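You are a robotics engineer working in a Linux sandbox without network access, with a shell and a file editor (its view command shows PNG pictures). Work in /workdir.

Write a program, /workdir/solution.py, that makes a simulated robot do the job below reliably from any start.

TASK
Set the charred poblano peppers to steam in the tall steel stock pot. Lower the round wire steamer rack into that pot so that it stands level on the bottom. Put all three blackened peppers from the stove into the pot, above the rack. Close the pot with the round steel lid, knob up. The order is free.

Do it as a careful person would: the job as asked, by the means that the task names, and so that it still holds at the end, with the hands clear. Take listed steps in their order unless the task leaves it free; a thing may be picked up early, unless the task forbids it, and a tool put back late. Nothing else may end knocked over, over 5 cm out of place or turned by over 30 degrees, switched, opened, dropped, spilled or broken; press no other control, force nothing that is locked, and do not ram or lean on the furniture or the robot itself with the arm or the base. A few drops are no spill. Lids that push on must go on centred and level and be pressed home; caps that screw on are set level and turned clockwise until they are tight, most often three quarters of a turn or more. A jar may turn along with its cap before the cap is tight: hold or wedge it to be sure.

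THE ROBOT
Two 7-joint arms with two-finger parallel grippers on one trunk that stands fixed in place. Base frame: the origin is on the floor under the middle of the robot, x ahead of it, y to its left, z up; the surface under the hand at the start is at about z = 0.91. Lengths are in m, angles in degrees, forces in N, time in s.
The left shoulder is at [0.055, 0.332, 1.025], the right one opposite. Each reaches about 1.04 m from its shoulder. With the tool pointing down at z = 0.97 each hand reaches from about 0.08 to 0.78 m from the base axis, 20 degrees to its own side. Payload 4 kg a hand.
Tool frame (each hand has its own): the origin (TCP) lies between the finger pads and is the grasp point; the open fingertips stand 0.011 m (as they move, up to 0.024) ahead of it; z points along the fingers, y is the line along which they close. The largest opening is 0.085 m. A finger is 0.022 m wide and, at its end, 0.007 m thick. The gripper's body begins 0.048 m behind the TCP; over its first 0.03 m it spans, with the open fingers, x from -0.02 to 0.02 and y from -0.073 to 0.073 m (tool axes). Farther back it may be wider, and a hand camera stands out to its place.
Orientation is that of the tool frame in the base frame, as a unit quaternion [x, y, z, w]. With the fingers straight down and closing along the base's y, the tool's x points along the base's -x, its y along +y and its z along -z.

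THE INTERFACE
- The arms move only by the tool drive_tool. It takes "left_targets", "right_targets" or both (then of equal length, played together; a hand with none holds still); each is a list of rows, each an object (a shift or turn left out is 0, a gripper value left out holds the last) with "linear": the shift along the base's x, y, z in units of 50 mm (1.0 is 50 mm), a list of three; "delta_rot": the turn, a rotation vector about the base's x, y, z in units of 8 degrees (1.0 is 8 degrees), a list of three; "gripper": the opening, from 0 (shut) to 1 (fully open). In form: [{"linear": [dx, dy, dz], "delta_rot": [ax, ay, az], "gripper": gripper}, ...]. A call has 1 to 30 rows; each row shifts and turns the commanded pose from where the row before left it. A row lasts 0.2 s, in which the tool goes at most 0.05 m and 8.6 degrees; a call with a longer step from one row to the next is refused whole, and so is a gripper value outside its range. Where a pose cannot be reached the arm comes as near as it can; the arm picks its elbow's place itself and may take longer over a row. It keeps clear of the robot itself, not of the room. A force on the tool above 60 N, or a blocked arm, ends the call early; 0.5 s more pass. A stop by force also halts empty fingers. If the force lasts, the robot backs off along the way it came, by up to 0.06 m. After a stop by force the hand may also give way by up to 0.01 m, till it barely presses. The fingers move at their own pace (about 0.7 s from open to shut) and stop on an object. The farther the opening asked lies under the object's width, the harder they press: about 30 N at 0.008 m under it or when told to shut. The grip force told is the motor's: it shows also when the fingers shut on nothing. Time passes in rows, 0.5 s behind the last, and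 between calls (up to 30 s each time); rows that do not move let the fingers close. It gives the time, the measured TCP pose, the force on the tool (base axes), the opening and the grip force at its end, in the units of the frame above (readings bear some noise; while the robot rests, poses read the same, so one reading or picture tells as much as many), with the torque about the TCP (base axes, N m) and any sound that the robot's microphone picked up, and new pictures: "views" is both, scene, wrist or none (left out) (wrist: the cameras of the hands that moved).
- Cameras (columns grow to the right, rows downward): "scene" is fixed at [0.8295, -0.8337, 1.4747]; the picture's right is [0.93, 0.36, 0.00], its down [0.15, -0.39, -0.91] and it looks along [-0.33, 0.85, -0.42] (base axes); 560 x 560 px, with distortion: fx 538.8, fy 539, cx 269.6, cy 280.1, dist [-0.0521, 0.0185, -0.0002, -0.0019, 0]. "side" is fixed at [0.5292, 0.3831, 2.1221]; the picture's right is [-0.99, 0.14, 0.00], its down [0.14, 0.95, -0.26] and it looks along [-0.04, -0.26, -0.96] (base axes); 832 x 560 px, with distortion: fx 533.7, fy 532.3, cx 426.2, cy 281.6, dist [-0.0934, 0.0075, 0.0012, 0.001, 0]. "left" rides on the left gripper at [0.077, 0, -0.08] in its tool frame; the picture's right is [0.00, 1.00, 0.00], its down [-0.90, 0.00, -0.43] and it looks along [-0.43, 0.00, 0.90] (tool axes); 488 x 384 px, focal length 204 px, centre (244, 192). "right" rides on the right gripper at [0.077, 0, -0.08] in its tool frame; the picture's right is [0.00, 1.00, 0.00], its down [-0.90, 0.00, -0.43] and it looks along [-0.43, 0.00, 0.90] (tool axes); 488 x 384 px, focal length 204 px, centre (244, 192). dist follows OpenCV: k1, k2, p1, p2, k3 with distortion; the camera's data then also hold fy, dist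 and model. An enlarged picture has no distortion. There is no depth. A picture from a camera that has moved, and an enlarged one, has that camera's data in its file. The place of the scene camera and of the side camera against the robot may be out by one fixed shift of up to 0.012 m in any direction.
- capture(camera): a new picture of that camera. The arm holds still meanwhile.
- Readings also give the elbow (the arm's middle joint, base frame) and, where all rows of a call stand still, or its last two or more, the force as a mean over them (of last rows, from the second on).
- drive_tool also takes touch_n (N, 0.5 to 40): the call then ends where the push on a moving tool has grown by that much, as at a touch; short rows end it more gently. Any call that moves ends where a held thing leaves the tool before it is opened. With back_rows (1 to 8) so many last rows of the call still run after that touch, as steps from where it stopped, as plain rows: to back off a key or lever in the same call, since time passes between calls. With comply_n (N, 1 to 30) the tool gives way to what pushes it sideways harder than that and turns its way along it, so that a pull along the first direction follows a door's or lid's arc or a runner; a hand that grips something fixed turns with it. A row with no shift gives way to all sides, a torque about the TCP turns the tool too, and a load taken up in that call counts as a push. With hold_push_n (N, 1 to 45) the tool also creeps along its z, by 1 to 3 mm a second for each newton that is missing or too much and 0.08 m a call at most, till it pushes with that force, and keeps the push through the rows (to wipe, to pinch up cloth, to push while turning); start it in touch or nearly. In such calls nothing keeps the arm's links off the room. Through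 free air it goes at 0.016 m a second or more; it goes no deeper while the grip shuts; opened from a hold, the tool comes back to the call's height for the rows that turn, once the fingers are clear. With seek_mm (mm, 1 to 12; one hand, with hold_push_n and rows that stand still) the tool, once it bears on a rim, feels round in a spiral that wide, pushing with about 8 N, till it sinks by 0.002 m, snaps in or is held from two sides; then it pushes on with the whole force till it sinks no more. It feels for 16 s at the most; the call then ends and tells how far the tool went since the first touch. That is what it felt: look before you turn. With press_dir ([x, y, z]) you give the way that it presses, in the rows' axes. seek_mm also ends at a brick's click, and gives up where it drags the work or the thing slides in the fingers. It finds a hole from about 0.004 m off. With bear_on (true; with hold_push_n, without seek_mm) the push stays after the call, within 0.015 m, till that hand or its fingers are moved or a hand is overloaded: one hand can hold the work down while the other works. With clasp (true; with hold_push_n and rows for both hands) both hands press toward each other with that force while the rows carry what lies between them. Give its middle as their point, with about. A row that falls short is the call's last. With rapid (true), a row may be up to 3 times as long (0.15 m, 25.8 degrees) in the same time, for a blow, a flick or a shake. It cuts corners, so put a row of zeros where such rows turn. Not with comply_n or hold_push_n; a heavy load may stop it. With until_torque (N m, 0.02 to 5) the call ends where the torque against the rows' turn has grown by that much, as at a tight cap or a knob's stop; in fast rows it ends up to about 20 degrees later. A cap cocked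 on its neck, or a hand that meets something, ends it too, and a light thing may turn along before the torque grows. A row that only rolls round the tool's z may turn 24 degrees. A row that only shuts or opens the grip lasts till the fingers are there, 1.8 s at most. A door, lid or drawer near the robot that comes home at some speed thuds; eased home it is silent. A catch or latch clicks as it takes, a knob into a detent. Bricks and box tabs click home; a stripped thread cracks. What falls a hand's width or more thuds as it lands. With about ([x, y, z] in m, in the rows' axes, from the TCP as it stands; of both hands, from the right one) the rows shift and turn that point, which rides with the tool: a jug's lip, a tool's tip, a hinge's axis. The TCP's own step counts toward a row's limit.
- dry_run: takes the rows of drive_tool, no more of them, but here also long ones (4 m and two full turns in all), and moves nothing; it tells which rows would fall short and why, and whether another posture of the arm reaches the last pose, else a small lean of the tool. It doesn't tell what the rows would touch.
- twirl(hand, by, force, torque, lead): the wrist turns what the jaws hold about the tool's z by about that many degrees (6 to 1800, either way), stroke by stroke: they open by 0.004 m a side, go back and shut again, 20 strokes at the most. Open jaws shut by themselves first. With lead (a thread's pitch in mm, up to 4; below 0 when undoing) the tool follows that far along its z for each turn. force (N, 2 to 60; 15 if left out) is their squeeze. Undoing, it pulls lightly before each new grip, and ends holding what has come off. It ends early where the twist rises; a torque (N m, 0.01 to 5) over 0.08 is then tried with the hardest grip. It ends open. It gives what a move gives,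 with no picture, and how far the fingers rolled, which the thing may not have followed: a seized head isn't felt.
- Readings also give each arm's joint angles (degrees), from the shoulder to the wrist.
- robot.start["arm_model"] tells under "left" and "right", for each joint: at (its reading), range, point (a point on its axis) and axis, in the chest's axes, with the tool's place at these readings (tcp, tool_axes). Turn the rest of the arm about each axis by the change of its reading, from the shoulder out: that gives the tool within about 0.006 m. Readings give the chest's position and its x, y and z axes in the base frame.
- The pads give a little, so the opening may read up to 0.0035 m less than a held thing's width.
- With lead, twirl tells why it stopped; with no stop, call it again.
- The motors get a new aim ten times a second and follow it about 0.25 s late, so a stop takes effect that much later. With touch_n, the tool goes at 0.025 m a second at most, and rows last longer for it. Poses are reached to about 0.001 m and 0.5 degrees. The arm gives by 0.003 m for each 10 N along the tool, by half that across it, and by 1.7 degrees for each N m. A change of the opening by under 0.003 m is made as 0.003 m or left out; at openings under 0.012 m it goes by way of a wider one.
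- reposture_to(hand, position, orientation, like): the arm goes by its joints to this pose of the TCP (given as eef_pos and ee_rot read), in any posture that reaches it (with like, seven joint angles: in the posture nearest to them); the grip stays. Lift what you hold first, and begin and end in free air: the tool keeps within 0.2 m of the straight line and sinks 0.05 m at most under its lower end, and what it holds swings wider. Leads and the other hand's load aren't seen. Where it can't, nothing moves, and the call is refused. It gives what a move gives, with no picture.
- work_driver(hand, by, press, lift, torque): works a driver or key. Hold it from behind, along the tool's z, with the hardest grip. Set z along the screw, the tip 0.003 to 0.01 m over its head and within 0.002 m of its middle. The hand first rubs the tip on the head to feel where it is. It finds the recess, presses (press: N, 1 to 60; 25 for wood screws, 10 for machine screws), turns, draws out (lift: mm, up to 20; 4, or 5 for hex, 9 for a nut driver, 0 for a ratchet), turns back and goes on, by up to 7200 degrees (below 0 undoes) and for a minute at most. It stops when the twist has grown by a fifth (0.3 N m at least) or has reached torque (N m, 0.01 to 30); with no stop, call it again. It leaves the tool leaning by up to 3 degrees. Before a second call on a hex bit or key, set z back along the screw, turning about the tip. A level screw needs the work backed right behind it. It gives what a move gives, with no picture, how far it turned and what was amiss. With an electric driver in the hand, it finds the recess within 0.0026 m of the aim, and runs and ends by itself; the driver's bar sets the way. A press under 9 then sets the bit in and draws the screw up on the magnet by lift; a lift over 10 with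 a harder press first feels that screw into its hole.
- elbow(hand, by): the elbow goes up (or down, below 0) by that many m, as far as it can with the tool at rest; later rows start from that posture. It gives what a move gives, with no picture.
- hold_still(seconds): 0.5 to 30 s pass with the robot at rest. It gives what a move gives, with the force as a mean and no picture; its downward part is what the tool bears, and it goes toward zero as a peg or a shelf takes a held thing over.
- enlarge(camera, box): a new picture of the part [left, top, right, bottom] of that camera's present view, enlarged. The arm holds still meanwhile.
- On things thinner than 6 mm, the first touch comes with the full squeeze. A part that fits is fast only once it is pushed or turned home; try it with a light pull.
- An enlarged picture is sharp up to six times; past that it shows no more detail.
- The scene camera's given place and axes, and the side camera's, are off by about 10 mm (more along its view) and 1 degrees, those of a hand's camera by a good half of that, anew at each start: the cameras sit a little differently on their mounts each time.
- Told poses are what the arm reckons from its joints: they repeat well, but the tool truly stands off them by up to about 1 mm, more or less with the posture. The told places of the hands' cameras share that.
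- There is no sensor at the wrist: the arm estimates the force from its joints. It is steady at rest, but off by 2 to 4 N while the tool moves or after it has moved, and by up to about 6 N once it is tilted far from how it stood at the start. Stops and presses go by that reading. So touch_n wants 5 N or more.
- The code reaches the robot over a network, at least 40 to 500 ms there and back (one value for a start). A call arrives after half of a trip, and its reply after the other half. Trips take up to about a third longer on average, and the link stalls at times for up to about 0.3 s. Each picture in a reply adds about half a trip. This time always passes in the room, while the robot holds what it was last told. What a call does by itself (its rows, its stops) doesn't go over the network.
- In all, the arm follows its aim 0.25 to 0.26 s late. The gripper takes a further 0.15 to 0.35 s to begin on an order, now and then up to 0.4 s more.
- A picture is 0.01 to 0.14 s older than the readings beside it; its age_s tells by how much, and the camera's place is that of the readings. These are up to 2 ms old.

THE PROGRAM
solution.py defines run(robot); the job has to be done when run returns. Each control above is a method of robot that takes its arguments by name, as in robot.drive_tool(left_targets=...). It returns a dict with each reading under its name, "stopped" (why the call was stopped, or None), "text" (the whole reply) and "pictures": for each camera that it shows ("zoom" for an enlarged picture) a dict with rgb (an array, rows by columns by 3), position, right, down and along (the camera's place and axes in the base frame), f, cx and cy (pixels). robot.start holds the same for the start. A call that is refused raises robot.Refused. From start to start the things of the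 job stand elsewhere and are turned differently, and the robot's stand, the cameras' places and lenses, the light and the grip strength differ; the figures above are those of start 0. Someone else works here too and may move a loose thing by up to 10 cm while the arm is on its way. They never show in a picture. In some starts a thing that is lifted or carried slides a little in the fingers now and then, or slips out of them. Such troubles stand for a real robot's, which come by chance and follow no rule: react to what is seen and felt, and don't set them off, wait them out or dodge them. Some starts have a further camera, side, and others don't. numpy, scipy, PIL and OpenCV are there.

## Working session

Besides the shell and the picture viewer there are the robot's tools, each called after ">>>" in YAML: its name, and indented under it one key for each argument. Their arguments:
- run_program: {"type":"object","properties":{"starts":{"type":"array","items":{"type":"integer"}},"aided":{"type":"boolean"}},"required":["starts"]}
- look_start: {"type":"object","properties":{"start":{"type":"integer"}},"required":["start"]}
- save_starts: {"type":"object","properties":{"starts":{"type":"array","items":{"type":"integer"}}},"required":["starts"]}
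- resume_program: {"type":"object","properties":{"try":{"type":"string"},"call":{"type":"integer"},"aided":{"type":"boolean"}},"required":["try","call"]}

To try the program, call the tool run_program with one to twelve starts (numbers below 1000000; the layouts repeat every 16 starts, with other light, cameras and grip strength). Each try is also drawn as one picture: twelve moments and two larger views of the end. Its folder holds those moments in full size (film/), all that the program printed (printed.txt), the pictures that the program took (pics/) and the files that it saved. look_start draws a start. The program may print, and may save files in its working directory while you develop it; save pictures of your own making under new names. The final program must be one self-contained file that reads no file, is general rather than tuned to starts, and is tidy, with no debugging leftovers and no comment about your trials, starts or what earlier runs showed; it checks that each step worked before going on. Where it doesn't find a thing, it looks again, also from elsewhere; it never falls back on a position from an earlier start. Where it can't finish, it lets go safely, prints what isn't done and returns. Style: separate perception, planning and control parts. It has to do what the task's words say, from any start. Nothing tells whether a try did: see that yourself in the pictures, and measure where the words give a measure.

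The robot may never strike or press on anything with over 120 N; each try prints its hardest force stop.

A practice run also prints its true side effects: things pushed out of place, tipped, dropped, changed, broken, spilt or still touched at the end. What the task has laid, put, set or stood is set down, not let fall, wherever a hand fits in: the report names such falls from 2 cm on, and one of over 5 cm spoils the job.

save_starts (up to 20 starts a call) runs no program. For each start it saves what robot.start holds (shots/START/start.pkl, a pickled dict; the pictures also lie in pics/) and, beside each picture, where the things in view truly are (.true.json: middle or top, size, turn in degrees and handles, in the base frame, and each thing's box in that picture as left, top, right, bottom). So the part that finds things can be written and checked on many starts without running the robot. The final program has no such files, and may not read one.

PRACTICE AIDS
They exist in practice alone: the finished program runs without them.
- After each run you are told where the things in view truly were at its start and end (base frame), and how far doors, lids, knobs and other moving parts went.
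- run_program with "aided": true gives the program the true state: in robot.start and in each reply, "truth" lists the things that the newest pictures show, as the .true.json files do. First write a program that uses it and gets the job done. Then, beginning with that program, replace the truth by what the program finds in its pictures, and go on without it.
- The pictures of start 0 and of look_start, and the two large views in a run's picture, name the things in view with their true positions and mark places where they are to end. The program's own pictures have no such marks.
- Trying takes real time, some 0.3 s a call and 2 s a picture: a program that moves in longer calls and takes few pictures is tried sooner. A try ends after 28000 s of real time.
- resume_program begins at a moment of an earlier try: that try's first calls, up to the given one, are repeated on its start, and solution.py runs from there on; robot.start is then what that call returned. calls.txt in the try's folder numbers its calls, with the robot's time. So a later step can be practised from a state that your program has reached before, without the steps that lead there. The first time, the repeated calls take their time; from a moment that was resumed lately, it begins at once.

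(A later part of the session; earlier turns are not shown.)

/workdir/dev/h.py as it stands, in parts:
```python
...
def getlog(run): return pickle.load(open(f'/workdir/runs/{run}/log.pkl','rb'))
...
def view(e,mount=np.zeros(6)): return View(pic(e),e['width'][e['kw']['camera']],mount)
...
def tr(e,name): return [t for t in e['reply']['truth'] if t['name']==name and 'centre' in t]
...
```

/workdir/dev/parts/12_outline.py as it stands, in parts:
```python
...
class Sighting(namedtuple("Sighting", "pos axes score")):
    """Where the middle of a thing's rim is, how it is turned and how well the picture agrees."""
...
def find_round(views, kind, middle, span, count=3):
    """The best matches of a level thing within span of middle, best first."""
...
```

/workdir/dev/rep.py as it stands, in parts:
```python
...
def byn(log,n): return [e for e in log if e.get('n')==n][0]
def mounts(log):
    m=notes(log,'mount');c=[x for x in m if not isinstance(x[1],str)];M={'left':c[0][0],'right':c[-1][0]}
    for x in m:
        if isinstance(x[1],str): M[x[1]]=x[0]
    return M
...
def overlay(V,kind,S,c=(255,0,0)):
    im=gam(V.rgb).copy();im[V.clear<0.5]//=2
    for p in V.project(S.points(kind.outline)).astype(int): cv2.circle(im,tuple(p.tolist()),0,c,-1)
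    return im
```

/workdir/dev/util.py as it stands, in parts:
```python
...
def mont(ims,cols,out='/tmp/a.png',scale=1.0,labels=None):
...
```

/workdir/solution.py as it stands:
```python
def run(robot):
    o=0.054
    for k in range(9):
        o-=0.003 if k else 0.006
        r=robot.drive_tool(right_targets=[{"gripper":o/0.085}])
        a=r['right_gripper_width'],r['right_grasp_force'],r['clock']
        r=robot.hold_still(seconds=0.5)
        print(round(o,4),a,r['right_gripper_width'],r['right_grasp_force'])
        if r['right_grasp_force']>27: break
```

```bash
cd /workdir/dev; cat parts/14_relief.py parts/16_peppers.py parts/20_reach.py
```

```text
def sweep(views, levels, window):
    """For each pixel of the first view, the level at which most other views look the same."""
    def mean(image):
        return cv2.blur(image, (window, window))

    layers = [np.dstack([view.texture(), blur(view.grey, 0.8), view.clear]) for view in views]
    guide = layers[0][..., 1]
    guide_mean = mean(guide)
    guide_spread = mean(guide ** 2) - guide_mean ** 2 + 0.008
    best, height = np.full(guide.shape, np.inf), np.zeros(guide.shape, np.float32)
    for z in levels:
        costs = []
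        for view, layer in zip(views[1:], layers[1:]):
            other = warp(layer, np.linalg.inv(view.to_level(z)) @ views[0].to_level(z), guide.shape)
            gap = np.abs(other - layers[0])
            cost = np.minimum(gap[..., 0], 1.2) + 2 * np.minimum(gap[..., 1], 0.3)
            costs.append(blur(np.where(other[..., 2] > 0.99, cost, 0.9), 1.0))
        cost = np.sort(costs, axis=0)[:len(costs) * 2 // 3].mean(axis=0)
        slope = (mean(guide * cost) - guide_mean * mean(cost)) / guide_spread     # a guided filter
        cost = mean(slope) * guide + mean(mean(cost) - slope * guide_mean)
        height[cost < best] = z
        best = np.minimum(best, cost)
    return cv2.medianBlur(height, 5)


class Relief:
    """Height and colour of what lies in a square round middle, indexed by x and y."""
    CELL = 0.0015

    def __init__(self, views, middle, half, levels):
        first = views[0]
        window = int(0.0037 * first.lens[0, 0] / (first.origin[2] - levels[len(levels) // 2])) * 2 + 1
        height = sweep(views, levels, max(window, 7))
        rows, columns = np.nonzero(first.clear)
        rays = first.rays(np.column_stack([columns, rows]).astype(float))
        z = height[rows, columns]
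        points = first.origin + rays * ((z - first.origin[2]) / rays[:, 2])[:, None]
        self.corner, size = np.asarray(middle[:2]) - half, int(2 * half / self.CELL) + 1
        cells = np.rint(self.index(points[:, :2])).astype(int)
        order = [i for i in np.argsort(z) if 0 <= cells[i, 0] < size and 0 <= cells[i, 1] < size]
        self.height, self.rgb = np.zeros((size, size), np.float32), np.zeros((size, size, 3), np.float32)
        self.height[tuple(cells[order].T)] = z[order]
        self.rgb[tuple(cells[order].T)] = blur(first.rgb, 1)[rows, columns][order]
        gap, nearest = ndimage.distance_transform_edt(self.height == 0, return_indices=True)
        self.rgb = self.rgb[tuple(nearest)]
        self.height = np.where(gap < 1.5, self.height[tuple(nearest)], levels[0]).astype(np.float32)
        self.brightness = np.median(first.rgb.mean(axis=2))

    def index(self, xy):
        return (xy - self.corner) / self.CELL

    def place(self, index):
        return self.corner + np.asarray(index) * self.CELL

    def read(self, layer, xy):
        """A layer's values at places of shape (rows, columns, 2)."""
        return sample(layer.astype(np.float32), self.index(xy)[..., ::-1])


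class Pepper(namedtuple("Pepper", "centre top axis mask relief")):
    """A mound in a relief. axis is the bearing of its long way."""

    @property
    def underside(self):
        """Points of the hidden side, taken to mirror the side that is seen."""
        cells = np.argwhere(self.mask[::5, ::5]) * 5
        rise = np.clip(self.relief.height[tuple(cells.T)] - (self.top - 0.017), 0, 0.019)
        return np.column_stack([self.relief.place(cells), self.top - 0.017 - rise])


def disc(diameter):
    cells = int(diameter / Relief.CELL) // 2 * 2 + 1
    return cv2.getStructuringElement(cv2.MORPH_ELLIPSE, (cells, cells))


def split_mounds(body, floor):
    """Labels of the mounds above floor that a saddle of some depth parts from each other."""
    step = np.ones((3, 3), np.uint8)

    def without_peaks(height, depth):
        flooded = height - depth
        for _ in range(len(height)):
            flooded = np.minimum(cv2.dilate(flooded, step), height)
        return flooded

    capped = without_peaks(body, 0.007)
    labels, count = ndimage.label((capped > without_peaks(capped, 1e-4)) & (body > floor))
    labels = labels.astype(np.uint16)
    for level in np.arange(body.max(), floor, -0.0002):
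        labels = np.where((labels == 0) & (body > level), cv2.dilate(labels, step), labels)
    return labels, count


def find_peppers(relief, floor):
    """The dark mounds of a pepper's size, highest first. Bars and stems are too thin to count."""
    body = blur(cv2.morphologyEx(relief.height, cv2.MORPH_OPEN, disc(0.018)), 1.5)
    labels, count = split_mounds(body, floor)
    peppers = []
    for label in range(1, count + 1):
        top = body[labels == label].max()
        mask = ((labels == label) & (body > top - 0.032) & (relief.height > top - 0.027)).astype(np.uint8)
        mask = cv2.morphologyEx(mask, cv2.MORPH_OPEN, disc(0.018)) > 0
        if not 0.0012 < mask.sum() * Relief.CELL ** 2 < 0.016:
            continue
        if not 0.15 < np.median(relief.rgb[mask].mean(axis=1)) / relief.brightness < 0.85:
            continue
        places, bulk = relief.place(np.argwhere(mask)), body[mask] - (top - 0.033)
        axis = np.linalg.eigh(np.cov(places.T, aweights=bulk))[1][:, 1]
        peppers.append(Pepper(np.average(places, axis=0, weights=bulk), top, bearing(axis), mask, relief))
    return sorted(peppers, key=lambda pepper: -pepper.top)


def dark_share(view, pepper):
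    """How much of the place where a pepper was found is dark in a new view."""
    cells = np.argwhere(cv2.erode(pepper.mask.astype(np.uint8), disc(0.008)))
    points = np.column_stack([pepper.relief.place(cells), pepper.relief.height[tuple(cells.T)]])
    light = view.rgb.mean(axis=2)
    dark = (light < 0.7 * np.percentile(light[view.clear > 0], 70)) * view.clear
    return sample(dark, view.project(points[None])).sum() / max(sample(view.clear, view.project(points[None])).sum(), 1)


class Contents:
    """What lies in the pot: the ground that a pepper would land on, and the bulk above the rack."""

    def __init__(self, views, pot):
        for view in views:
            view.mask(pot.points(ring(POT_INNER)), 0.01, keep=True)
        self.pot, self.relief = pot, Relief(views, pot.pos, 0.135, np.arange(POT_FLOOR - 0.02, 1.05, 0.0025))
        cells = np.indices(self.relief.height.shape).transpose(1, 2, 0)
        within = np.linalg.norm(self.relief.place(cells) - pot.pos[:2], axis=-1) < POT_INNER - 0.006
        self.ground = cv2.morphologyEx(self.relief.height * within, cv2.MORPH_OPEN, disc(0.015))
        self.bulk = np.sum(np.maximum(self.ground - RACK_TOP - 0.008, 0)) * Relief.CELL ** 2

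class Reach:
    """Where an arm can hold its tool, elbow up and with the wrist clear of wall cabinets."""
    WRIST_BEND = 112.0
    FOLDED = 0.28               # the least distance from shoulder to wrist
    HEADROOM = (0.62, 1.37)     # beyond this x the wrist stays under this z

    def __init__(self, start, side):
        model = start["arm_model"][side]
        joints = np.array(model["point"])
        self.shoulder = np.array(start["chest position"]) + joints[1] @ np.array(start["chest axes"])
        self.upper = np.linalg.norm(joints[3] - joints[1])
        self.fore = np.linalg.norm(joints[5] - joints[3])
        self.hand = np.linalg.norm(model["tcp"] - joints[5])

    def heading(self, pos):
        return bearing(pos[:2] - self.shoulder[:2])

    def distance(self, pos):
        return np.linalg.norm(pos[..., :2] - self.shoulder[:2], axis=-1)

    def _allows(self, pos, fingers):
        wrist = pos - self.hand * fingers
        span = np.linalg.norm(wrist - self.shoulder, axis=1, keepdims=True)
        out = (wrist - self.shoulder) / span
        up = [0, 0, 1] - out * out[:, 2:]
        up /= np.linalg.norm(up, axis=1, keepdims=True)
        along = (span ** 2 + self.upper ** 2 - self.fore ** 2) / (2 * span)
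        elbow = self.shoulder + along * out + np.sqrt(np.maximum(self.upper ** 2 - along ** 2, 0)) * up
        bend = np.sum((wrist - elbow) * fingers, axis=1) / self.fore
        x, z = self.HEADROOM
        return ((span[:, 0] < self.upper + self.fore - 0.010) & (span[:, 0] > self.FOLDED)
                & (bend > np.cos(np.radians(self.WRIST_BEND)))
                & (wrist[:, 0] < x + 2 * np.maximum(z - wrist[:, 2], 0)))

    def extra_lean(self, pose):
        """The least further lean away from the shoulder that brings a pose within reach."""
        extra = np.arange(0, 65, 0.25)
        lean = spin(pose.yaw)[:2, :2] @ pose.lean + np.outer(extra, unit(self.heading(pose.pos)))
        angle = np.radians(np.linalg.norm(lean, axis=1, keepdims=True))
        fingers = np.hstack([np.radians(lean) * np.sinc(angle / np.pi), -np.cos(angle)])
        allowed = self._allows(pose.pos, fingers)
        return extra[allowed.argmax()] if allowed.any() else np.inf

    def fit(self, pose):
        extra = self.extra_lean(pose)
        if np.isinf(extra):
            raise Trouble(f"{np.round(pose.pos, 2)} is out of reach")
        return Pose(pose.pos, pose.yaw, pose.lean + extra * unit(self.heading(pose.pos) - pose.yaw))

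    def viewpoint(self, target, camera_z, shift=(0.0, 0.0), stand_off=0.0):
        """A pose with the camera as nearly over the target as reach and the fingers allow."""
        yaw = self.heading(target)
        for back in np.arange(stand_off, 0.4, 0.01):
            camera = at(target[:2] - back * unit(yaw) + shift, camera_z)
            sight = np.degrees(np.arctan2(back, camera_z - target[2]))
            aim = Pose(camera, yaw, (sight + CAMERA_PITCH - 11, 0))
            pose = aim.to(camera - aim.axes @ CAMERA_PLACE)
            if self.extra_lean(pose) == 0:
                return pose
        raise Trouble(f"no view of {np.round(target, 2)}")
```

```bash
cd /workdir/dev; cat parts/21_hand.py parts/22_grasp.py parts/24_plans.py
```

```text
def hand_hull(opening):
    """Points on the outside of fingers, linkage, cameras and wrist, in the tool frame."""
    finger, linkage = opening / 2 + 0.013, 0.064 + 0.009 * opening / FULL_OPENING
    blocks = [((-0.011, 0.011), (-finger, finger), (-0.03, fingertip_lead(opening))),
              ((-0.02, 0.02), (-linkage, linkage), (-0.095, -0.03)),
              ((0.065, 0.103), (-0.015, 0.015), (-0.116, -0.08)),
              ((0.0, 0.076), (-0.045, 0.045), (-0.167, -0.14)),
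              ((-0.056, 0.0), (-0.02, 0.02), (-0.122, -0.085))]
    wrist = [ring(0.039, z, 10)[:, 0] for z in np.arange(-0.24, -0.09, 0.02)]
    return np.vstack([lattice(x, y, np.linspace(*z, 4)) for x, y, z in blocks] + wrist)


def room_inside(pot, points):
    """The least distance to the pot's wall of points (..., n, 3) that are down in the pot."""
    room = POT_INNER - np.linalg.norm(points[..., :2] - pot.pos[:2], axis=-1)
    return np.min(room + 4 * np.maximum(points[..., 2] - RIM_Z - 0.005, 0), axis=-1)


def room_outside(pot, points):
    """The least distance of points beside the pot to its wall and handles."""
    return np.min(np.linalg.norm(points[:, :2] - pot.pos[:2], axis=1) - POT_HANDLES
                  + 4 * np.maximum(points[:, 2] - RIM_Z, 0))


def shortfall(value, wanted, scale):
    return (np.maximum(wanted - value, 0) / scale) ** 2


def both_ways(reach, pos, axis):
    """The yaws along an axis that the wrist can take."""
    heading = reach.heading(pos)
    turns = (wrap(axis - heading), wrap(axis + 180 - heading))
    return [heading + turn for turn in turns if abs(turn) < 125]


def pose_for(held, pos, yaw):
    """The tool pose at a yaw that sets a held round thing level, its middle at pos."""
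    level = Pose.from_axes(np.zeros(3), held.axes.T, 0)
    pose = Pose(np.zeros(3), yaw, level.lean)
    return pose.to(pos - pose.carry(held.pos))


Grasp = namedtuple("Grasp", "cost pose opening width")


def pinch(pepper, axis, offset):
    """The best pinch across a pepper, offset along the given axis from its middle."""
    relief = pepper.relief
    along, across = np.arange(-0.011, 0.0111, 0.001), np.arange(-0.08, 0.0801, 0.001)
    middle = pepper.centre + offset * unit(axis)
    places = middle + along[:, None, None] * unit(axis) + across[:, None] * unit(axis + 90)
    height, own = relief.read(relief.height, places), relief.read(pepper.mask, places) > 0.5
    if not own.any(axis=1).all():
        return None
    ridge = np.nanpercentile(np.where(own, height, np.nan), 75, axis=1, keepdims=True)
    body = own & (height > ridge - 0.016)
    right, left = across[body.argmax(axis=1)], across[::-1][body[:, ::-1].argmax(axis=1)]
    width, centre = left.max() - right.min(), (left.max() + right.min()) / 2
    slopes = [np.polyfit(along, side, 1)[0] for side in (left, right)]
    top = np.median(ridge)
    around = np.where(own, 0, height)
    best = None
    for play in np.arange(0.003, 0.0101, 0.001):
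        opening = width + 2 * play
        if opening > FULL_OPENING:
            break
        out = np.abs(across - centre) - opening / 2
        beside = around - np.interp(out, [0.007, 0.013, 0.014, 0.018], [0, 0.006, 0.02, 0.06])
        beside = beside[:, out > -play]
        for depth in (0.031, 0.028, 0.025, 0.022, 0.019):
            fouled = np.sum(np.clip(beside - (top - depth), 0, 0.015)) / len(along) * 0.001
            cost = (fouled / 1e-5 + ((0.031 - depth) / 0.006) ** 2 + ((0.01 - play) / 0.007) ** 2
                    + (offset / 0.025) ** 2 + (centre / 0.015) ** 2
                    + (np.sum(slopes) / 0.4) ** 2 + (np.diff(slopes)[0] / 0.6) ** 2)
            if best is None or cost < best.cost:
                pos = at(middle + centre * unit(axis + 90), top - depth + fingertip_lead(width))
                best = Grasp(cost, Pose(pos, axis), opening, width)
    return best


def pinches(pepper):
    found = (pinch(pepper, pepper.axis + turn, offset)
             for turn in range(-20, 21, 5) for offset in np.arange(-0.045, 0.0451, 0.003))
    return sorted(filter(None, found), key=lambda grasp: grasp.cost)


def plan_rack_landing(reach, held, pot):
    """The cost and the pose of standing the held rack in the pot."""
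    hull, plans = hand_hull(RACK_OPENING), []
    for turn in range(-120, 121, 10):
        level = pose_for(held, at(pot.pos, POT_FLOOR + RACK_HEIGHT), reach.heading(pot.pos) + turn)
        pose = reach.fit(level)
        cost = (shortfall(room_inside(pot, pose.carry(hull)), 0.014, 0.005) + (turn / 200) ** 2
                + np.sum((pose.lean - level.lean) ** 2) / 4 + reach.extra_lean(level.at_height(RIM_Z + 0.06)) / 20)
        plans.append((cost, pose))
    return min(plans, key=lambda plan: plan[0])


def plan_rack_pinch(reach, rack, pot):
    """A pinch on the three middle rods that can be reached here and fits into the pot."""
    hull, plans = hand_hull(RACK_OPENING), []
    for yaw in both_ways(reach, rack.pos, bearing(rack.axes[:, 0])):
        for back in (0.012, 0.018, 0.024, 0.03):
            pos = rack.pos - at(back * unit(yaw), -0.005)
            for along in range(0, 25, 4):
                poses = (Pose(pos, yaw, (along, side)) for side in sorted(range(-30, 31), key=abs))
                pose = next((pose for pose in poses if reach.extra_lean(pose) == 0), None)
                if pose is not None:
                    cost = (plan_rack_landing(reach, rack.held_by(pose), pot)[0] + (back / 0.03) ** 2
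                            + (pose.lean[1] / 10) ** 2 + (along / 30) ** 2
                            + shortfall(room_outside(pot, pose.carry(hull)), 0.015, 0.005))
                    plans.append(Grasp(cost, pose, RACK_OPENING, 2 * ROD_PITCH + 0.003))
    if not plans:
        raise Trouble("the rack is out of reach")
    return min(plans, key=lambda grasp: grasp.cost)


def plan_knob_pinch(reach, lid, pot):
    """A pinch on the lid's knob, leaning as the hand will have to over the pot."""
    lean = reach.extra_lean(Pose(at(pot.pos, RIM_Z + 0.08), 0))
    pos, hull, plans = lid.pos + (KNOB_RISE + 0.005) * lid.axes[:, 2], hand_hull(FULL_OPENING), []
    for turn in range(-90, 91, 10):
        level = Pose(pos, reach.heading(pos) + turn, (lean, 0))
        if reach.extra_lean(level) == 0:
            cost = (turn / 90) ** 2 + shortfall(room_outside(pot, level.carry(hull)), 0.02, 0.005)
            plans.append(Grasp(cost, level, 0.07, 2 * KNOB_RADIUS))
    if not plans:
        raise Trouble("the lid is out of reach")
    return min(plans, key=lambda grasp: grasp.cost)


def plan_pepper_pinch(reach, peppers, pot):
    """The pepper that is easiest to take, and the pinch for it."""
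    plans = []
    for pepper in peppers:
        for grasp in pinches(pepper)[:20]:
            for yaw in both_ways(reach, grasp.pose.pos, grasp.pose.yaw):
                upright = Pose(grasp.pose.pos, yaw)
                lean = reach.extra_lean(upright)
                if lean < 30:
                    pose = reach.fit(upright)
                    cost = (grasp.cost + ((yaw - reach.heading(pose.pos)) / 200) ** 2 + (lean / 15) ** 2
                            + shortfall(room_outside(pot, pose.carry(hand_hull(grasp.opening))), 0.015, 0.005))
                    plans.append((pepper, grasp._replace(cost=cost, pose=pose)))
    if not plans:
        raise Trouble("no way to grip a pepper")
    return min(plans, key=lambda plan: plan[1].cost)


def plan_pepper_landing(reach, underside, opening, pot, contents, leave_room):
    """The pose that lays a held pepper lowest in the pot, with the hand clear of the wall."""
    offsets = lattice(*[np.arange(-0.07, 0.071, 0.007)] * 2, [0])
    places = offsets[np.linalg.norm(offsets, axis=1) < 0.07, None] + at(pot.pos, 0)
    hull = hand_hull(opening)
    tips = lattice((-0.011, 0, 0.011), np.outer((-1, 1), opening / 2 + np.array([0, 0.007])), [fingertip_lead(opening)])

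    def resting_height(points):
        ground = contents.relief.read(contents.ground, points[..., :2] + contents.pot.pos[:2] - pot.pos[:2])
        return np.max(np.maximum(ground, RACK_TOP) - points[..., 2], axis=1)

    plans = []
    for turn, along, side in lattice(range(-105, 106, 15), (0, 8, 16), (-16, -8, 0, 8, 16)):
        pose = reach.fit(Pose(at(pot.pos, RACK_TOP + 0.03), reach.heading(pot.pos) + turn, (along, side)))
        body = places + underside @ pose.axes.T
        lying = resting_height(body)
        z = np.maximum(lying, resting_height(places + tips @ pose.axes.T))
        pos = places + z[:, None, None] * [0, 0, 1]
        middle = np.linalg.norm(body.mean(axis=1)[:, :2] - pot.pos[:2], axis=1)
        cost = ((lying + np.mean(body[..., 2], axis=1) - RACK_TOP) / 0.01 + (z - lying) / 0.005
                + shortfall(room_inside(pot, pos + hull @ pose.axes.T), 0.014, 0.004)
                + shortfall(room_inside(pot, body), 0.012, 0.004)
                + np.sum((pose.lean / 20) ** 2) + (turn / 200) ** 2 - leave_room * middle / 0.015)
        plans.append((cost.min(), pose.to(pos[cost.argmin(), 0])))
    for _, pose in sorted(plans, key=lambda plan: plan[0]):
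        way = [reach.fit(pose.at_height(z)) for z in np.arange(pose.pos[2], RIM_Z, 0.02)]
        if all(room_inside(pot, step.carry(hull)) > 0.005 for step in way):
            return pose
    raise Trouble("no room for the hand in the pot")
```

```bash
cd /workdir/dev; cat parts/30_arm.py parts/40_job.py; cat rec.py; cat build.sh
```

```text
class Arm:
    """Moves one arm and takes pictures with its camera."""

    def __init__(self, robot, side):
        self.robot, self.side = robot, side
        self.reach = Reach(robot.start, side)
        self.reply = robot.start
        self.mount = np.zeros(6)
        model = robot.start["arm_model"][side]
        self.pose = self._measured(np.copysign(180, model["at"][6] * model["axis"][6][2]))
        self.home = Pose(at(self.pose.pos, TRAVEL_Z) + [0.04, 0, 0], 0, (10, 0))

    def _measured(self, near_yaw):
        axes = Rotation.from_quat(self.reply[f"{self.side}_ee_rot"]).as_matrix()
        return Pose.from_axes(self.reply[f"{self.side}_eef_pos"], axes, near_yaw)

    @property
    def opening(self):
        return self.reply[f"{self.side}_gripper_width"]

    def _drive(self, rows, **options):
        self.reply = self.robot.drive_tool(**{f"{self.side}_targets": rows}, **options)
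        return self.reply["stopped"]

    def _steps(self, start, goal, stride, eased):
        """Poses from start to goal, each within reach and one row from the last."""
        turn = abs(goal.yaw - start.yaw) + np.linalg.norm(goal.lean - start.lean)
        count = max(np.linalg.norm(goal.pos - start.pos) / stride, turn / 7.0)
        shares = np.linspace(0, 1, int(count * (1.5 if eased else 1)) + 2)[1:]
        if eased:
            shares = shares ** 2 * (3 - 2 * shares)
        return [self.reach.fit(start.toward(goal, share)) for share in shares]

    def move(self, *goals, stride=0.045, touch=None):
        """Go through the goals on straight lines. Gives why it stopped short, or None."""
        path, start = [self.pose], self.pose
        for goal in goals:
            for step in self._steps(start, goal, stride, eased=touch is None):
                last = path[-1]
                parts = int(np.degrees(Rotation.from_matrix(step.axes @ last.axes.T).magnitude()) / 7.9) + 1
                path += [last.toward(step, (k + 1) / parts) for k in range(parts)]
            start = goal
        options = {} if touch is None else {"touch_n": touch}
        for first in range(0, len(path) - 1, 30):
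            leg = path[first:first + 31]
            rows = [{"linear": ((b.pos - a.pos) / 0.05).tolist(),
                     "delta_rot": (Rotation.from_matrix(b.axes @ a.axes.T).as_rotvec(degrees=True) / 8).tolist()}
                    for a, b in zip(leg, leg[1:])]
            stopped = self._drive(rows, **options)
            measured = self._measured(leg[len(leg) // 2].yaw)
            if stopped or np.linalg.norm(measured.pos - leg[-1].pos) > 0.006:
                self.pose = measured
                return stopped or "fell short"
            self.pose = leg[-1]
        return None

    def go(self, *goals, **options):
        """Move where nothing should be in the way."""
        stopped = self.move(*goals, **options)
        if stopped:
            raise Trouble(f"the {self.side} arm stopped: {stopped}")

    def travel(self, goal, height=CLEAR_Z, stride=0.045):
        """Rise above the pot's rim, cross over and come down to the goal."""
        way = [self.pose.at_height(height)] if self.pose.pos[2] < height - 0.001 else []
        if goal.pos[2] < height - 0.001:
            way.append(goal.at_height(height))
        self.go(*way, goal, stride=stride)

    def lower(self, goal, early=0.015, beyond=0.012):
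        """Sink toward the goal till something bears the load. Gives the height of that over the goal."""
        z = goal.pos[2]
        if not self.move(goal.at_height(z + early), stride=0.005, touch=TOUCH):
            self.move(goal.at_height(z - beyond), stride=0.002, touch=TOUCH)
        return self.pose.pos[2] - z

    def grip(self, opening):
        self._drive([{"gripper": float(np.clip(opening / FULL_OPENING, 0, 1))}])
        return self.opening

    def look(self, target=None, radius=None):
        """A picture from here; with a target, enlarged to a level circle round it."""
        if target is None:
            return View(self.robot.capture(camera=self.side)["pictures"][self.side], self.opening, self.mount)
        seen = (self.pose.local(ring(radius)[:, 0] + target) - CAMERA_PLACE) @ CAMERA_AXES
        pixels = np.clip(FOCAL * seen[:, :2] / np.maximum(seen[:, 2:], 0.01) + PICTURE_SIZE / 2, 0, PICTURE_SIZE)
        box = np.concatenate([pixels.min(axis=0), pixels.max(axis=0)]).astype(int).tolist()
        return View(self.robot.enlarge(camera=self.side, box=box)["pictures"]["zoom"], self.opening, self.mount)

    def scan(self, target, radius, camera_z, baseline):
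        """Pictures of a target from over it and from six places round about."""
        views = []
        for shift in [np.zeros(2)] + [baseline * unit(angle) for angle in range(15, 360, 60)]:
            self.travel(self.reach.viewpoint(target, camera_z, shift))
            views.append(self.look(target, radius))
        return views

    def calibrate(self):
        """Find how the camera sits on its bracket from pictures of whatever lies ahead."""
        middle = at(self.reach.shoulder * [1, 0.85, 1] + [0.49, 0, 0], 1.30)
        for attempt in range(3):
            views = []
            for x, y, yaw, lean in ((0, 0, 0, 25), (0, 0, 65, 25), (0, 0.08, 0, 25), (-0.06, 0, 0, 8),
                                    (0.03, 0, 0, 45), (0, -0.04, -65, 25)):
                aim = Pose(middle + [x, y - 0.08 * attempt, 0], yaw, (lean, 0))
                self.travel(aim.to(aim.pos - aim.axes @ CAMERA_PLACE))
                views.append(self.look())
            self.mount, agreeing = calibrate(views)
            if agreeing > 80:
                return
        raise Trouble(f"the {self.side} camera could not be calibrated")

    def unwind(self):
        """Turn the camera outward and take the posture with all joints mid-range."""
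        x, y, _ = self.pose.pos
        self.move(Pose((x, y, TRAVEL_Z), self.pose.yaw / 2))
        self.reply = self.robot.reposture_to(
            hand=self.side, position=self.home.pos.tolist(), like=[0, 10, 0, 80, 0, 80, 0],
            orientation=Rotation.from_matrix(self.home.axes).as_quat().tolist())
        self.pose = self._measured(0)


class Job:
    """The steps of the job. The left hand takes rack and lid, the right hand the peppers."""
    SURVEYS = (((0.5, 0.35), (0.75, 0.3), (0.72, 0.03), (0.5, 0.03)),
               ((0.42, 0.12), (0.62, 0.18), (0.85, 0.15), (0.8, 0.45), (0.55, 0.52), (0.6, -0.12)))
    SURE = 0.3

    def __init__(self, robot):
        self.left, self.right = Arm(robot, "left"), Arm(robot, "right")
        self.last_seen = {}
        self.survey = []

    @property
    def pot(self):
        return self.last_seen[POT.name]

    def prepare(self):
        for arm in (self.left, self.right):
            arm.unwind()
            arm.calibrate()
            arm.travel(arm.home)

    def inspect(self, arm, kind, near):
        """A close look for a thing at about the given place."""
        for _ in range(2):
            target = at(near, kind.z)
            arm.travel(arm.reach.viewpoint(target, 1.31 if kind is POT else 1.25))
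            seen = find_standing(arm.look(target, kind.radius + 0.03), kind, near, 0.03)
            note('inspect', kind, seen)
            if seen.score > self.SURE and abs(seen.pos[2] - kind.z) < 0.012:
                if kind is POT:
                    arm.mount[2] += seen.pos[2] - kind.z    # the rim's known height corrects the camera's depth
                    note('mount', arm.mount.copy(), arm.side)
                self.last_seen[kind.name] = seen._replace(pos=at(seen.pos, kind.z))
                return self.last_seen[kind.name]
            near = find_round([arm.look()], kind, near[:2], 0.13)[0].pos
        return None

    def locate(self, kind):
        """Find a thing: where it was, else in the survey of the worktop, else in new surveys."""
        if kind.name in self.last_seen and self.inspect(self.left, kind, self.last_seen[kind.name].pos):
            return self.last_seen[kind.name]
        for targets in (None,) + self.SURVEYS:
            if targets:
                self.survey = []
                for target in targets:
                    self.left.travel(self.left.reach.viewpoint(at(target, 1.0), 1.31))
                    self.survey.append(self.left.look())
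            guesses = find_round(self.survey, kind, (0.62, 0.22), (0.32, 0.4), 8) if self.survey else []
            for guess in guesses[:2]:
                if self.inspect(self.left, kind, guess.pos):
                    return self.last_seen[kind.name]
        raise Trouble(f"the {kind.name} was not found")

    def take(self, arm, grasp, drift):
        """Come down on a thing, make sure that it has stayed, and grip it."""
        hover = grasp.pose.backed_off(0.05)
        arm.grip(grasp.opening)
        arm.travel(hover)
        shift = drift(arm.look())
        if shift is None or np.linalg.norm(shift) > 0.008:
            raise Trouble("the thing to take has moved")
        grasp = grasp._replace(pose=grasp.pose.to(grasp.pose.pos + at(shift, 0)))
        arm.go(grasp.pose.backed_off(0.04))
        if arm.move(grasp.pose, stride=0.005, touch=TOUCH):
            if arm.pose.pos[2] > grasp.pose.pos[2] + 0.006:
                raise Trouble("the fingers met something")
            arm.go(arm.pose.backed_off(0.002))
        if abs(arm.grip(0) - grasp.width) > 0.014:
            arm.grip(grasp.opening)
            raise Trouble("the grip missed")

    def take_round(self, kind, plan):
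        seen = self.locate(kind)

        def drift(view):
            now = find_standing(view, kind, seen.pos, 0.02)
            note('hover', now, seen)
            return (now.pos - seen.pos)[:2] if now.score > self.SURE else None

        grasp = plan(self.left.reach, seen, self.pot)
        note('grasp', grasp)
        self.take(self.left, grasp, drift)
        held = seen.held_by(self.left.pose)
        self.left.go(self.left.pose.at_height(TRAVEL_Z + 0.01), stride=0.025)
        return held

    def check_hold(self, kind, held):
        arm = self.left
        seen = find_tilted([arm.look()], kind, held.carried_by(arm.pose))
        note('in hand', seen, held.carried_by(arm.pose))
        if seen.score < 0.2:
            raise Trouble(f"the {kind.name} is not where it should be in the hand")
        return seen.held_by(arm.pose)

    def recheck_pot(self, view):
        seen = find_round([view], POT, self.pot.pos[:2], 0.12)[0]
        note('pot', seen, self.pot)
        if seen.score < 0.2:
            raise Trouble("the pot is not in sight")
        moved = np.linalg.norm(seen.pos - self.pot.pos)
        self.last_seen[POT.name] = seen
        return moved > 0.004

    def put_rack(self):
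        arm = self.left
        self.locate(POT)
        held = self.take_round(RACK, plan_rack_pinch)
        for _ in range(3):
            landing = plan_rack_landing(arm.reach, held, self.pot)[1]
            arm.travel(landing.at_height(TRAVEL_Z - 0.02), TRAVEL_Z, stride=0.025)
            held = self.check_hold(RACK, held)
            if not self.recheck_pot(arm.look()):
                break
        landing = plan_rack_landing(arm.reach, held, self.pot)[1]
        note('landing', landing)
        arm.go(landing.at_height(TRAVEL_Z - 0.02))
        gap = arm.lower(landing)
        note('gap', gap)
        arm.grip(RACK_OPENING)
        arm.go(arm.pose.backed_off(0.03), landing.at_height(RIM_Z), stride=0.02)
        arm.travel(arm.reach.viewpoint(self.pot.pos, 1.31))
        arm.grip(FULL_OPENING)
        view = arm.look(self.pot.pos, 0.14)
        self.recheck_pot(view)
        standing = RACK._replace(z=POT_FLOOR + RACK_HEIGHT)
        seen = find_round([view], standing, self.pot.pos[:2], 0.015)[0]
        note('rack in pot', seen, find_tilted([view], standing, seen))
        arm.travel(arm.home)

    def scan_pot(self):
        arm = self.right
        if not self.inspect(arm, POT, self.pot.pos):
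            raise Trouble("the pot is not in sight")
        contents = Contents(arm.scan(self.pot.pos, 0.13, 1.31, 0.025), self.pot)
        note('contents', contents)
        return contents

    def search_peppers(self, middle):
        arm = self.right
        views = arm.scan(at(middle, 0.97), 0.25, 1.31, 0.05)
        for view in views:
            view.mask(self.pot.points(np.vstack([ring(POT_HANDLES), ring(POT_OUTER, WORKTOP - RIM_Z)])), 0.01)
        relief = Relief(views, middle, 0.25, np.arange(WORKTOP - 0.015, 1.02, 0.004))
        found = find_peppers(relief, 0.94)
        note('wide', relief, found)
        return found

    def scan_peppers(self, middle):
        views = self.right.scan(at(middle, 0.97), 0.125, 1.25, 0.035)
        relief = Relief(views, middle, 0.135, np.arange(WORKTOP - 0.015, 1.02, 0.0025))
        found = find_peppers(relief, 0.94)
        note('close', relief, found)
        return found

    def put_peppers(self):
        arm = self.right
        contents = self.scan_pot()
        peppers = self.search_peppers((0.62, -0.31))
        for count in range(3):
            peppers = self.scan_peppers(np.mean([pepper.centre for pepper in peppers], axis=0))
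            pepper, grasp = plan_pepper_pinch(arm.reach, peppers, self.pot)
            note('pinch', grasp)
            peppers = [other for other in peppers if other is not pepper]
            self.take(arm, grasp, lambda view: np.zeros(2))
            note('width', arm.opening)
            underside, opening = arm.pose.local(pepper.underside), min(arm.opening + 0.012, FULL_OPENING)
            landing = plan_pepper_landing(arm.reach, underside, opening, self.pot, contents, count < 2)
            note('landing', landing)
            entry = landing.to(at(self.pot.pos, TRAVEL_Z) - at(underside.mean(axis=0) @ landing.axes.T, 0))
            arm.travel(entry, TRAVEL_Z, stride=0.025)
            arm.look()
            arm.go(entry.at_height(RIM_Z), landing.at_height(landing.pos[2] + 0.05), stride=0.005, touch=TOUCH)
            gap = arm.lower(landing)
            note('gap', gap)
            arm.grip(opening)
            arm.go(arm.pose.backed_off(0.01), landing.at_height(landing.pos[2] + 0.05), entry.at_height(RIM_Z), entry, stride=0.02)
            arm.grip(FULL_OPENING)
            contents = self.scan_pot()
        arm.travel(arm.home)

    def put_lid(self):
        arm, watcher = self.left, self.right
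        try:
            held = self.take_round(LID, plan_knob_pinch)
        except Trouble:
            held = self.take_round(LID, plan_knob_pinch)
        note('width', arm.opening)
        watcher.travel(watcher.reach.viewpoint(self.pot.pos, 1.32, stand_off=0.24))
        watcher.look(self.pot.pos, 0.15)
        landing = pose_for(held, self.pot.pos, arm.reach.heading(self.pot.pos))
        arm.travel(landing.at_height(TRAVEL_Z + 0.01), TRAVEL_Z + 0.01, stride=0.025)
        held = self.check_hold(LID, held)
        pot = self.pot
        self.recheck_pot(watcher.look(self.pot.pos, 0.15).mask(held.carried_by(arm.pose).points(LID.outline), 0.015))
        landing = pose_for(held, self.pot.pos, arm.reach.heading(self.pot.pos))
        arm.go(landing.at_height(TRAVEL_Z + 0.01))
        gap = arm.lower(landing, beyond=0.02)
        note('gap', gap)
        watcher.look(self.pot.pos, 0.15)
        arm.grip(0.07)
        arm.go(arm.pose.backed_off(0.05))
        arm.grip(FULL_OPENING)
        arm.travel(arm.reach.viewpoint(self.pot.pos, 1.32))
        view = arm.look(self.pot.pos, 0.15)
        seen = find_round([view], LID._replace(z=RIM_Z + 0.003), self.pot.pos[:2], 0.03)[0]
        note('lid on pot', seen, find_tilted([view], LID, seen))
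        arm.travel(arm.home)
        watcher.look(self.pot.pos, 0.15)
        watcher.travel(watcher.home)


def run(robot):
    job = Job(robot)
    job.prepare()
    job.put_rack()
    job.put_peppers()
    job.put_lid()


import pickle, sys, time, traceback
np.set_printoptions(precision=4, suppress=True, linewidth=200)
LOG=[]
class Rec:
    def __init__(s, robot):
        s._r=robot; s.start=robot.start; s.Refused=robot.Refused; s.width={'left':0.085,'right':0.085}; s.n=0; s.clock=0
    def __getattr__(s,name):
        f=getattr(s._r,name)
        def call(**kw):
            r=f(**kw); s.n+=1
            for h in s.width:
                s.width[h]=r.get(h+'_gripper_width',s.width[h])
            s.clock=r.get('clock',s.clock)
            fr=sys._getframe(1); st=[]
            while fr and len(st)<8: st.append(fr.f_code.co_name); fr=fr.f_back
            e=dict(n=s.n,call=name,stack=st,clock=s.clock,kw={k:(v if 'targets' not in k else len(v)) for k,v in kw.items()},width=dict(s.width),
                   reply={k:v for k,v in r.items() if k not in('pictures',)})
            if r.get('pictures'):
                p=dict(list(r['pictures'].values())[0]); p['png']=cv2.imencode('.png',p.pop('rgb'))[1]; e['pic']=p
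            LOG.append(e)
            return r
        return call
def _plain(v):
    if isinstance(v,(Relief,Contents)): return {k:_plain(x) for k,x in v.__dict__.items()}
    if isinstance(v,Pepper): return {k:x for k,x in v._asdict().items() if k!='relief'}
    if isinstance(v,Kind): return v.name
    if hasattr(v,'_asdict'): return {k:_plain(x) for k,x in v._asdict().items()}
    if isinstance(v,(list,tuple)): return [_plain(x) for x in v]
    if isinstance(v,View): return None
    if isinstance(v,(np.ndarray,np.generic,int,float,str,bool,type(None))): return v
    return type(v).__name__
def note(tag,*v): LOG.append(dict(note=tag,v=_plain(v)))
_cal=calibrate
def calibrate(views):
    r=_cal(views); note('mount',r[0].copy(),r[1]); return r
_run=run
def run(robot):
    try: _run(Rec(robot))
    except Exception: print(traceback.format_exc()[-450:])
    finally: pickle.dump(LOG,open('log.pkl','wb'))
#!/bin/sh
cd /workdir; cat dev/parts/*.py dev/rec.py > solution.py; python -m py_compile solution.py && wc -l solution.py
```

```bash
cd /workdir/dev; cat rep.py; cat h.py util.py; ls ../runs; ls ../runs/007_start5; ls ../shots | head -30
```

```text
from h import *
NM={'steamer rack':'rack','tamale pot':'pot','tamale pot lid':'lid'}
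def key(t):
    if 'centre' not in t: return None
    if t['name'] in NM: return NM[t['name']]
    if t['name'].startswith('charred'): return {0.045:'A',0.053:'B',0.09:'C'}.get(t['size'][1],str(t['size']))
def fmt(v):
        if 'score' in v: return 'S(%s tilt %.1f yaw %.0f sc %.2f)'%(v['pos'].round(4),np.degrees(np.arccos(min(1,v['axes'][2,2]))),bearing(v['axes'][:,0]),v['score'])
        if 'lean' in v: return 'P(%s %.0f %s)'%(v['pos'].round(4),v['yaw'],v['lean'].round(1))
        if 'bulk' in v: return 'bulk %.0f'%(v['bulk']*1e6)
        if 'mask' in v: return 'pep(%s top %.3f ax %.0f a %.0f)'%(v['centre'].round(3),v['top'],v['axis'],v['mask'].sum()*Relief.CELL**2*1e4)
        if 'height' in v: return ''
        return ' '.join(k+' '+fmt(x) for k,x in v.items())
    if isinstance(v,list): return ' '.join(fmt(x) for x in v)
    if isinstance(v,(float,np.floating)): return '%.4f'%v
    return str(v)
def report(run,notes=True,lo=0,hi=1e9):
    st={};n=0;print('==',run)
    for e in getlog(run):
        n=e.get('n',n);P=print if lo<=n<=hi else (lambda *a:None)
        if 'note' in e:
            if notes and e['note']!='mount': P('  ',n,e['note'],fmt(e['v']))
            continue
        r=e['reply']
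        if r.get('stopped'):
            h='left' if 'left_targets' in e['kw'] else 'right'
            P('  ',n,'STOP',[s for s in e['stack'] if s not in('_drive','move','run')][:2],r['stopped'][:70],np.round(r[h+'_eef_pos'],4),np.round(r[h+'_force'],1))
        if 'out of reach' in r['text']: P('  ',n,'REACH')
        for t in r.get('truth') or []:
            k=key(t)
            if not k: continue
            c=np.array(t['centre']);o=st.get(k)
            if o is not None and (np.linalg.norm(c-o[0])>0.0025 or abs(t['tilt']-o[1])>1.5): P('  ',n,'  truth',k,c,'yaw',t['yaw'],'tilt',t['tilt'])
            if o is None or np.linalg.norm(c-o[0])>0.0025 or abs(t['tilt']-o[1])>1.5: st[k]=(c,t['tilt'])
def rel(d): r=Relief.__new__(Relief);r.__dict__=d;return r
def notes(log,tag): return [e['v'] for e in log if e.get('note')==tag]
def byn(log,n): return [e for e in log if e.get('n')==n][0]
def mounts(log):
    m=notes(log,'mount');c=[x for x in m if not isinstance(x[1],str)];M={'left':c[0][0],'right':c[-1][0]}
    for x in m:
        if isinstance(x[1],str): M[x[1]]=x[0]
    return M
if __name__=='__main__':
    for r in sys.argv[1:]:
        a=r.split(':');report(a[0],True,*map(int,a[1:]))
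def showrel(v,k=2,gs=()):
    r=rel(v[0]);P=[Pepper(relief=r,**p) for p in v[1]];return drawgrasps(r,P,gs,k)
def overlay(V,kind,S,c=(255,0,0)):
    im=gam(V.rgb).copy();im[V.clear<0.5]//=2
    for p in V.project(S.points(kind.outline)).astype(int): cv2.circle(im,tuple(p.tolist()),0,c,-1)
    return im
import sys,glob,os,time
sys.path.insert(0,'/workdir/dev')
from util import *
for f in sorted(glob.glob('/workdir/dev/parts/*.py')): exec(compile(open(f).read(),f,'exec'))
def getlog(run): return pickle.load(open(f'/workdir/runs/{run}/log.pkl','rb'))
def pic(e):
    p=dict(e['pic']); p['rgb']=cv2.imdecode(p['png'],cv2.IMREAD_UNCHANGED); return p
def view(e,mount=np.zeros(6)): return View(pic(e),e['width'][e['kw']['camera']],mount)
def shots(log,tag=None,cam=None): return [e for e in log if 'pic' in e and (tag is None or e['tag']==tag) and (cam is None or e['kw'].get('camera')==cam)]
def tr(e,name): return [t for t in e['reply']['truth'] if t['name']==name and 'centre' in t]
def gam(a,g=0.7): return (255*(np.clip(a,0,255)/255)**g).astype(np.uint8)
def col(h,lo=0.895,hi=1.02): return cv2.applyColorMap(np.clip((h-lo)/(hi-lo)*255,0,255).astype(np.uint8),cv2.COLORMAP_TURBO)[...,::-1].copy()
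def up(a): return np.ascontiguousarray(a[::-1,::-1])
def drawgrasps(r,peps,gs,k=3):
    im=cv2.resize(up(gam(r.rgb,0.5)),None,fx=k,fy=k);n=len(r.height)
    hm=cv2.resize(up(col(r.height)),None,fx=k,fy=k,interpolation=cv2.INTER_NEAREST)
    px=lambda xy:((n-0.5-r.index(xy))[...,::-1]*k).astype(np.int32)
    for I in (im,hm):
        for p in peps:
            cs,_=cv2.findContours(cv2.resize(up(p.mask.astype(np.uint8)),None,fx=k,fy=k,interpolation=cv2.INTER_NEAREST),cv2.RETR_EXTERNAL,cv2.CHAIN_APPROX_NONE)
            cv2.drawContours(I,cs,-1,(255,255,255),1);cv2.circle(I,tuple(px(p.centre).tolist()),3,(255,255,255),-1)
        for g in gs:
            for s in(-1,1):
                q=np.array([g.pose.pos[:2]+a*unit(g.pose.yaw)+s*b*unit(g.pose.yaw+90) for a,b in((-.011,g.opening/2),(.011,g.opening/2),(.011,g.opening/2+.013),(-.011,g.opening/2+.013))])
                cv2.polylines(I,[px(q)],True,(255,0,255),1)
    return im,hm
import pickle, numpy as np, json, glob, cv2
from scipy.spatial.transform import Rotation as R
np.set_printoptions(precision=4, suppress=True, linewidth=200)
def load(i): return pickle.load(open(f'/workdir/shots/{i}/start.pkl','rb'))
def truth(i):
    th={}
    for f in glob.glob(f'/workdir/shots/{i}/pics/*.true.json'):
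        for t in json.load(open(f))['things']:
            if 'centre' in t: th[(t['name'],tuple(t['centre']))]=t
    return list(th.values())
def koff(i):
    g=[t for t in truth(i) if t['name']=='burner grate'][0]['centre']
    return np.array([g[0]-0.665,g[1]+0.275,0])
def ray(p,u,v):
    K=np.array([[p['f'],0,p['cx']],[0,p.get('fy',p['f']),p['cy']],[0,0,1]])
    d=np.array(p.get('dist',np.zeros(5)),float)
    x,y=cv2.undistortPoints(np.array([[[u,v]]],float),K,d)[0,0]
    r=x*np.array(p['right'])+y*np.array(p['down'])+np.array(p['along'])
    return np.array(p['position'],float),r/np.linalg.norm(r)
def tri(rays):
    A=0;b=0
    for o,d in rays:
        M=np.eye(3)-np.outer(d,d);A=A+M;b=b+M@o
    x=np.linalg.solve(A,b)
    return x,[round(float(np.linalg.norm(np.cross(x-o,d))),4) for o,d in rays]
from PIL import Image, ImageDraw
def mont(ims,cols,out='/tmp/a.png',scale=1.0,labels=None):
    ims=[Image.open(i).convert('RGB') if isinstance(i,str) else (Image.fromarray(i) if isinstance(i,np.ndarray) else i) for i in ims]
    if scale!=1: ims=[i.resize((int(i.width*scale),int(i.height*scale)),Image.LANCZOS) for i in ims]
    w=max(i.width for i in ims);h=max(i.height for i in ims)
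    M=Image.new('RGB',(w*cols,h*((len(ims)+cols-1)//cols)))
    for k,im in enumerate(ims):
        M.paste(im,((k%cols)*w,(k//cols)*h))
        if labels: ImageDraw.Draw(M).text(((k%cols)*w+3,(k//cols)*h+3),str(labels[k]),fill=(255,255,0))
    M.save(out)
002_start0
003_start0
004_start0
005_start0
005_start11
005_start12
005_start13
005_start3
005_start8
006_start0
006_start12
006_start5
007_start0
007_start12
007_start5
008_start5
calls.txt
film
film.png
log.pkl
pics
printed.txt
solution.py
0
1
10
11
12
13
14
15
2
3
4
5
6
7
8
9
```

View /workdir/start0/pics/000_side.png

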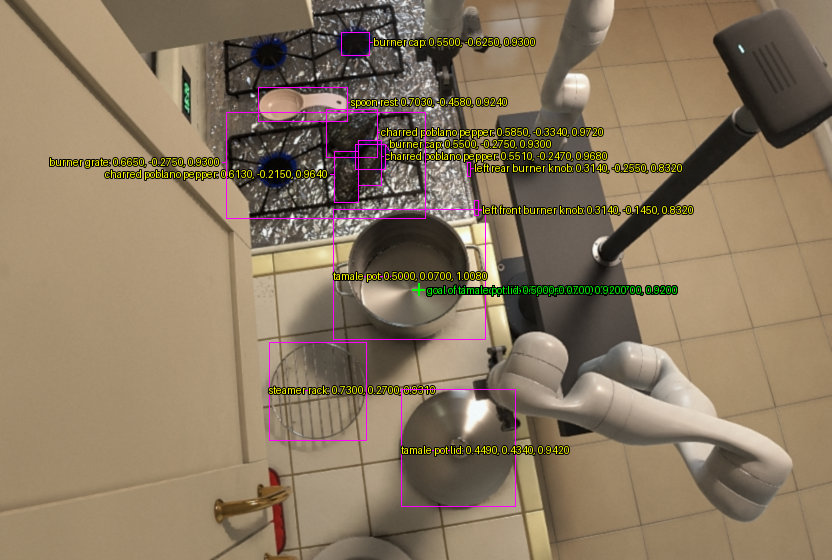

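View /workdir/start0/pics/000_scene.png

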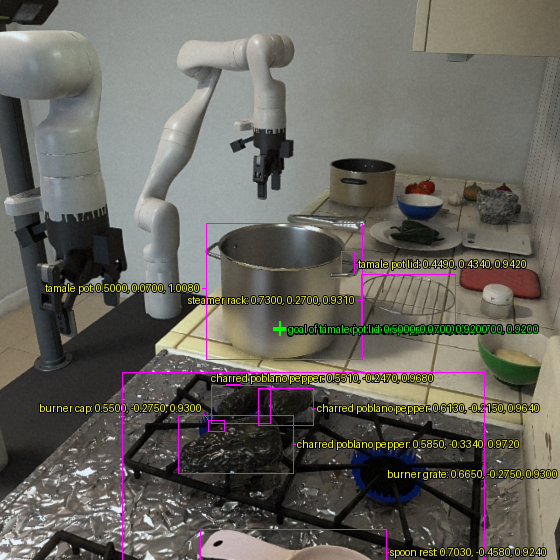

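```bash
cd /workdir/dev; cat ../runs/008_start5/printed.txt | head -60; cat > t11.py <<'E'
from rep import *
for run in ('007_start0','007_start5','007_start12'):
    log=getlog(run);M=mounts(log)
    for e in log:
        if 'pic' in e and e['call']=='capture' and e['stack'][1]=='put_peppers':
            V=view(e,M['right']);t=tr(e,'tamale pot')[0]['centre']
            s=find_round([V],POT,np.array(t[:2])+0.03,0.12)
            print(run,e['n'],[( (x.pos[:2]-t[:2]).round(4).tolist(),round(x.score,2)) for x in s])
E
python t11.py
```

```text
0.048 (0.048, 0.1, 228.8) 0.048 0.0
0.045 (0.0451, 0.0, 232.0) 0.0451 0.0
0.042 (0.0429, 1.5, 235.2) 0.0429 1.5
0.039 (0.0411, 9.0, 238.3) 0.0411 9.1
0.036 (0.0405, 21.1, 241.3) 0.0405 21.0
0.033 (0.0387, 24.3, 244.8) 0.0387 24.3
0.03 (0.0376, 35.4, 247.9) 0.0376 35.0
007_start0 116 [([0.0005, 0.0009], np.float64(0.63)), ([-0.016, -0.0215], np.float64(0.27)), ([0.0136, -0.0188], np.float64(0.17))]
007_start0 162 [([0.0014, -0.0], np.float64(0.55)), ([0.0015, -0.0], np.float64(0.55)), ([0.1015, -0.0059], np.float64(0.16))]
007_start0 208 [([0.0014, -0.0], np.float64(0.55)), ([0.0182, -0.0111], np.float64(0.26)), ([-0.0382, 0.012], np.float64(0.2))]
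007_start5 115 [([0.0003, 0.0016], np.float64(0.65)), ([-0.0254, -0.0121], np.float64(0.25)), ([0.0305, 0.0136], np.float64(0.23))]
007_start5 161 [([-0.0002, 0.0003], np.float64(0.58)), ([0.1422, 0.1188], np.float64(0.22)), ([-0.0163, 0.02], np.float64(0.18))]
007_start5 206 [([-0.0005, 0.0008], np.float64(0.42)), ([0.0277, 0.002], np.float64(0.27)), ([0.0581, 0.0044], np.float64(0.26))]
007_start12 115 [([-0.0013, -0.0002], np.float64(0.22)), ([0.059, 0.0003], np.float64(0.18)), ([0.0722, 0.0475], np.float64(0.13))]
007_start12 162 [([-0.0018, 0.0013], np.float64(0.73)), ([-0.0382, 0.0092], np.float64(0.32)), ([0.0094, -0.0326], np.float64(0.28))]
007_start12 208 [([-0.001, 0.0007], np.float64(0.5)), ([-0.025, 0.0161], np.float64(0.24)), ([-0.0551, -0.0465], np.float64(0.19))]
```

```bash
cd /workdir/dev; cat > t11.py <<'E'
from rep import *
ims=[]
for run,ns in (('007_start12',(115,162,208)),('007_start5',(115,161,206))):
    log=getlog(run);M=mounts(log)
    for n in ns:
        e=byn(log,n);V=view(e,M['right']);t=tr(e,'tamale pot')[0]['centre']
        ims.append(overlay(V,POT,Sighting(at(t,RIM_Z),np.eye(3),0)))
mont(ims,3)
E
python t11.py
```

```text
(no output)
```

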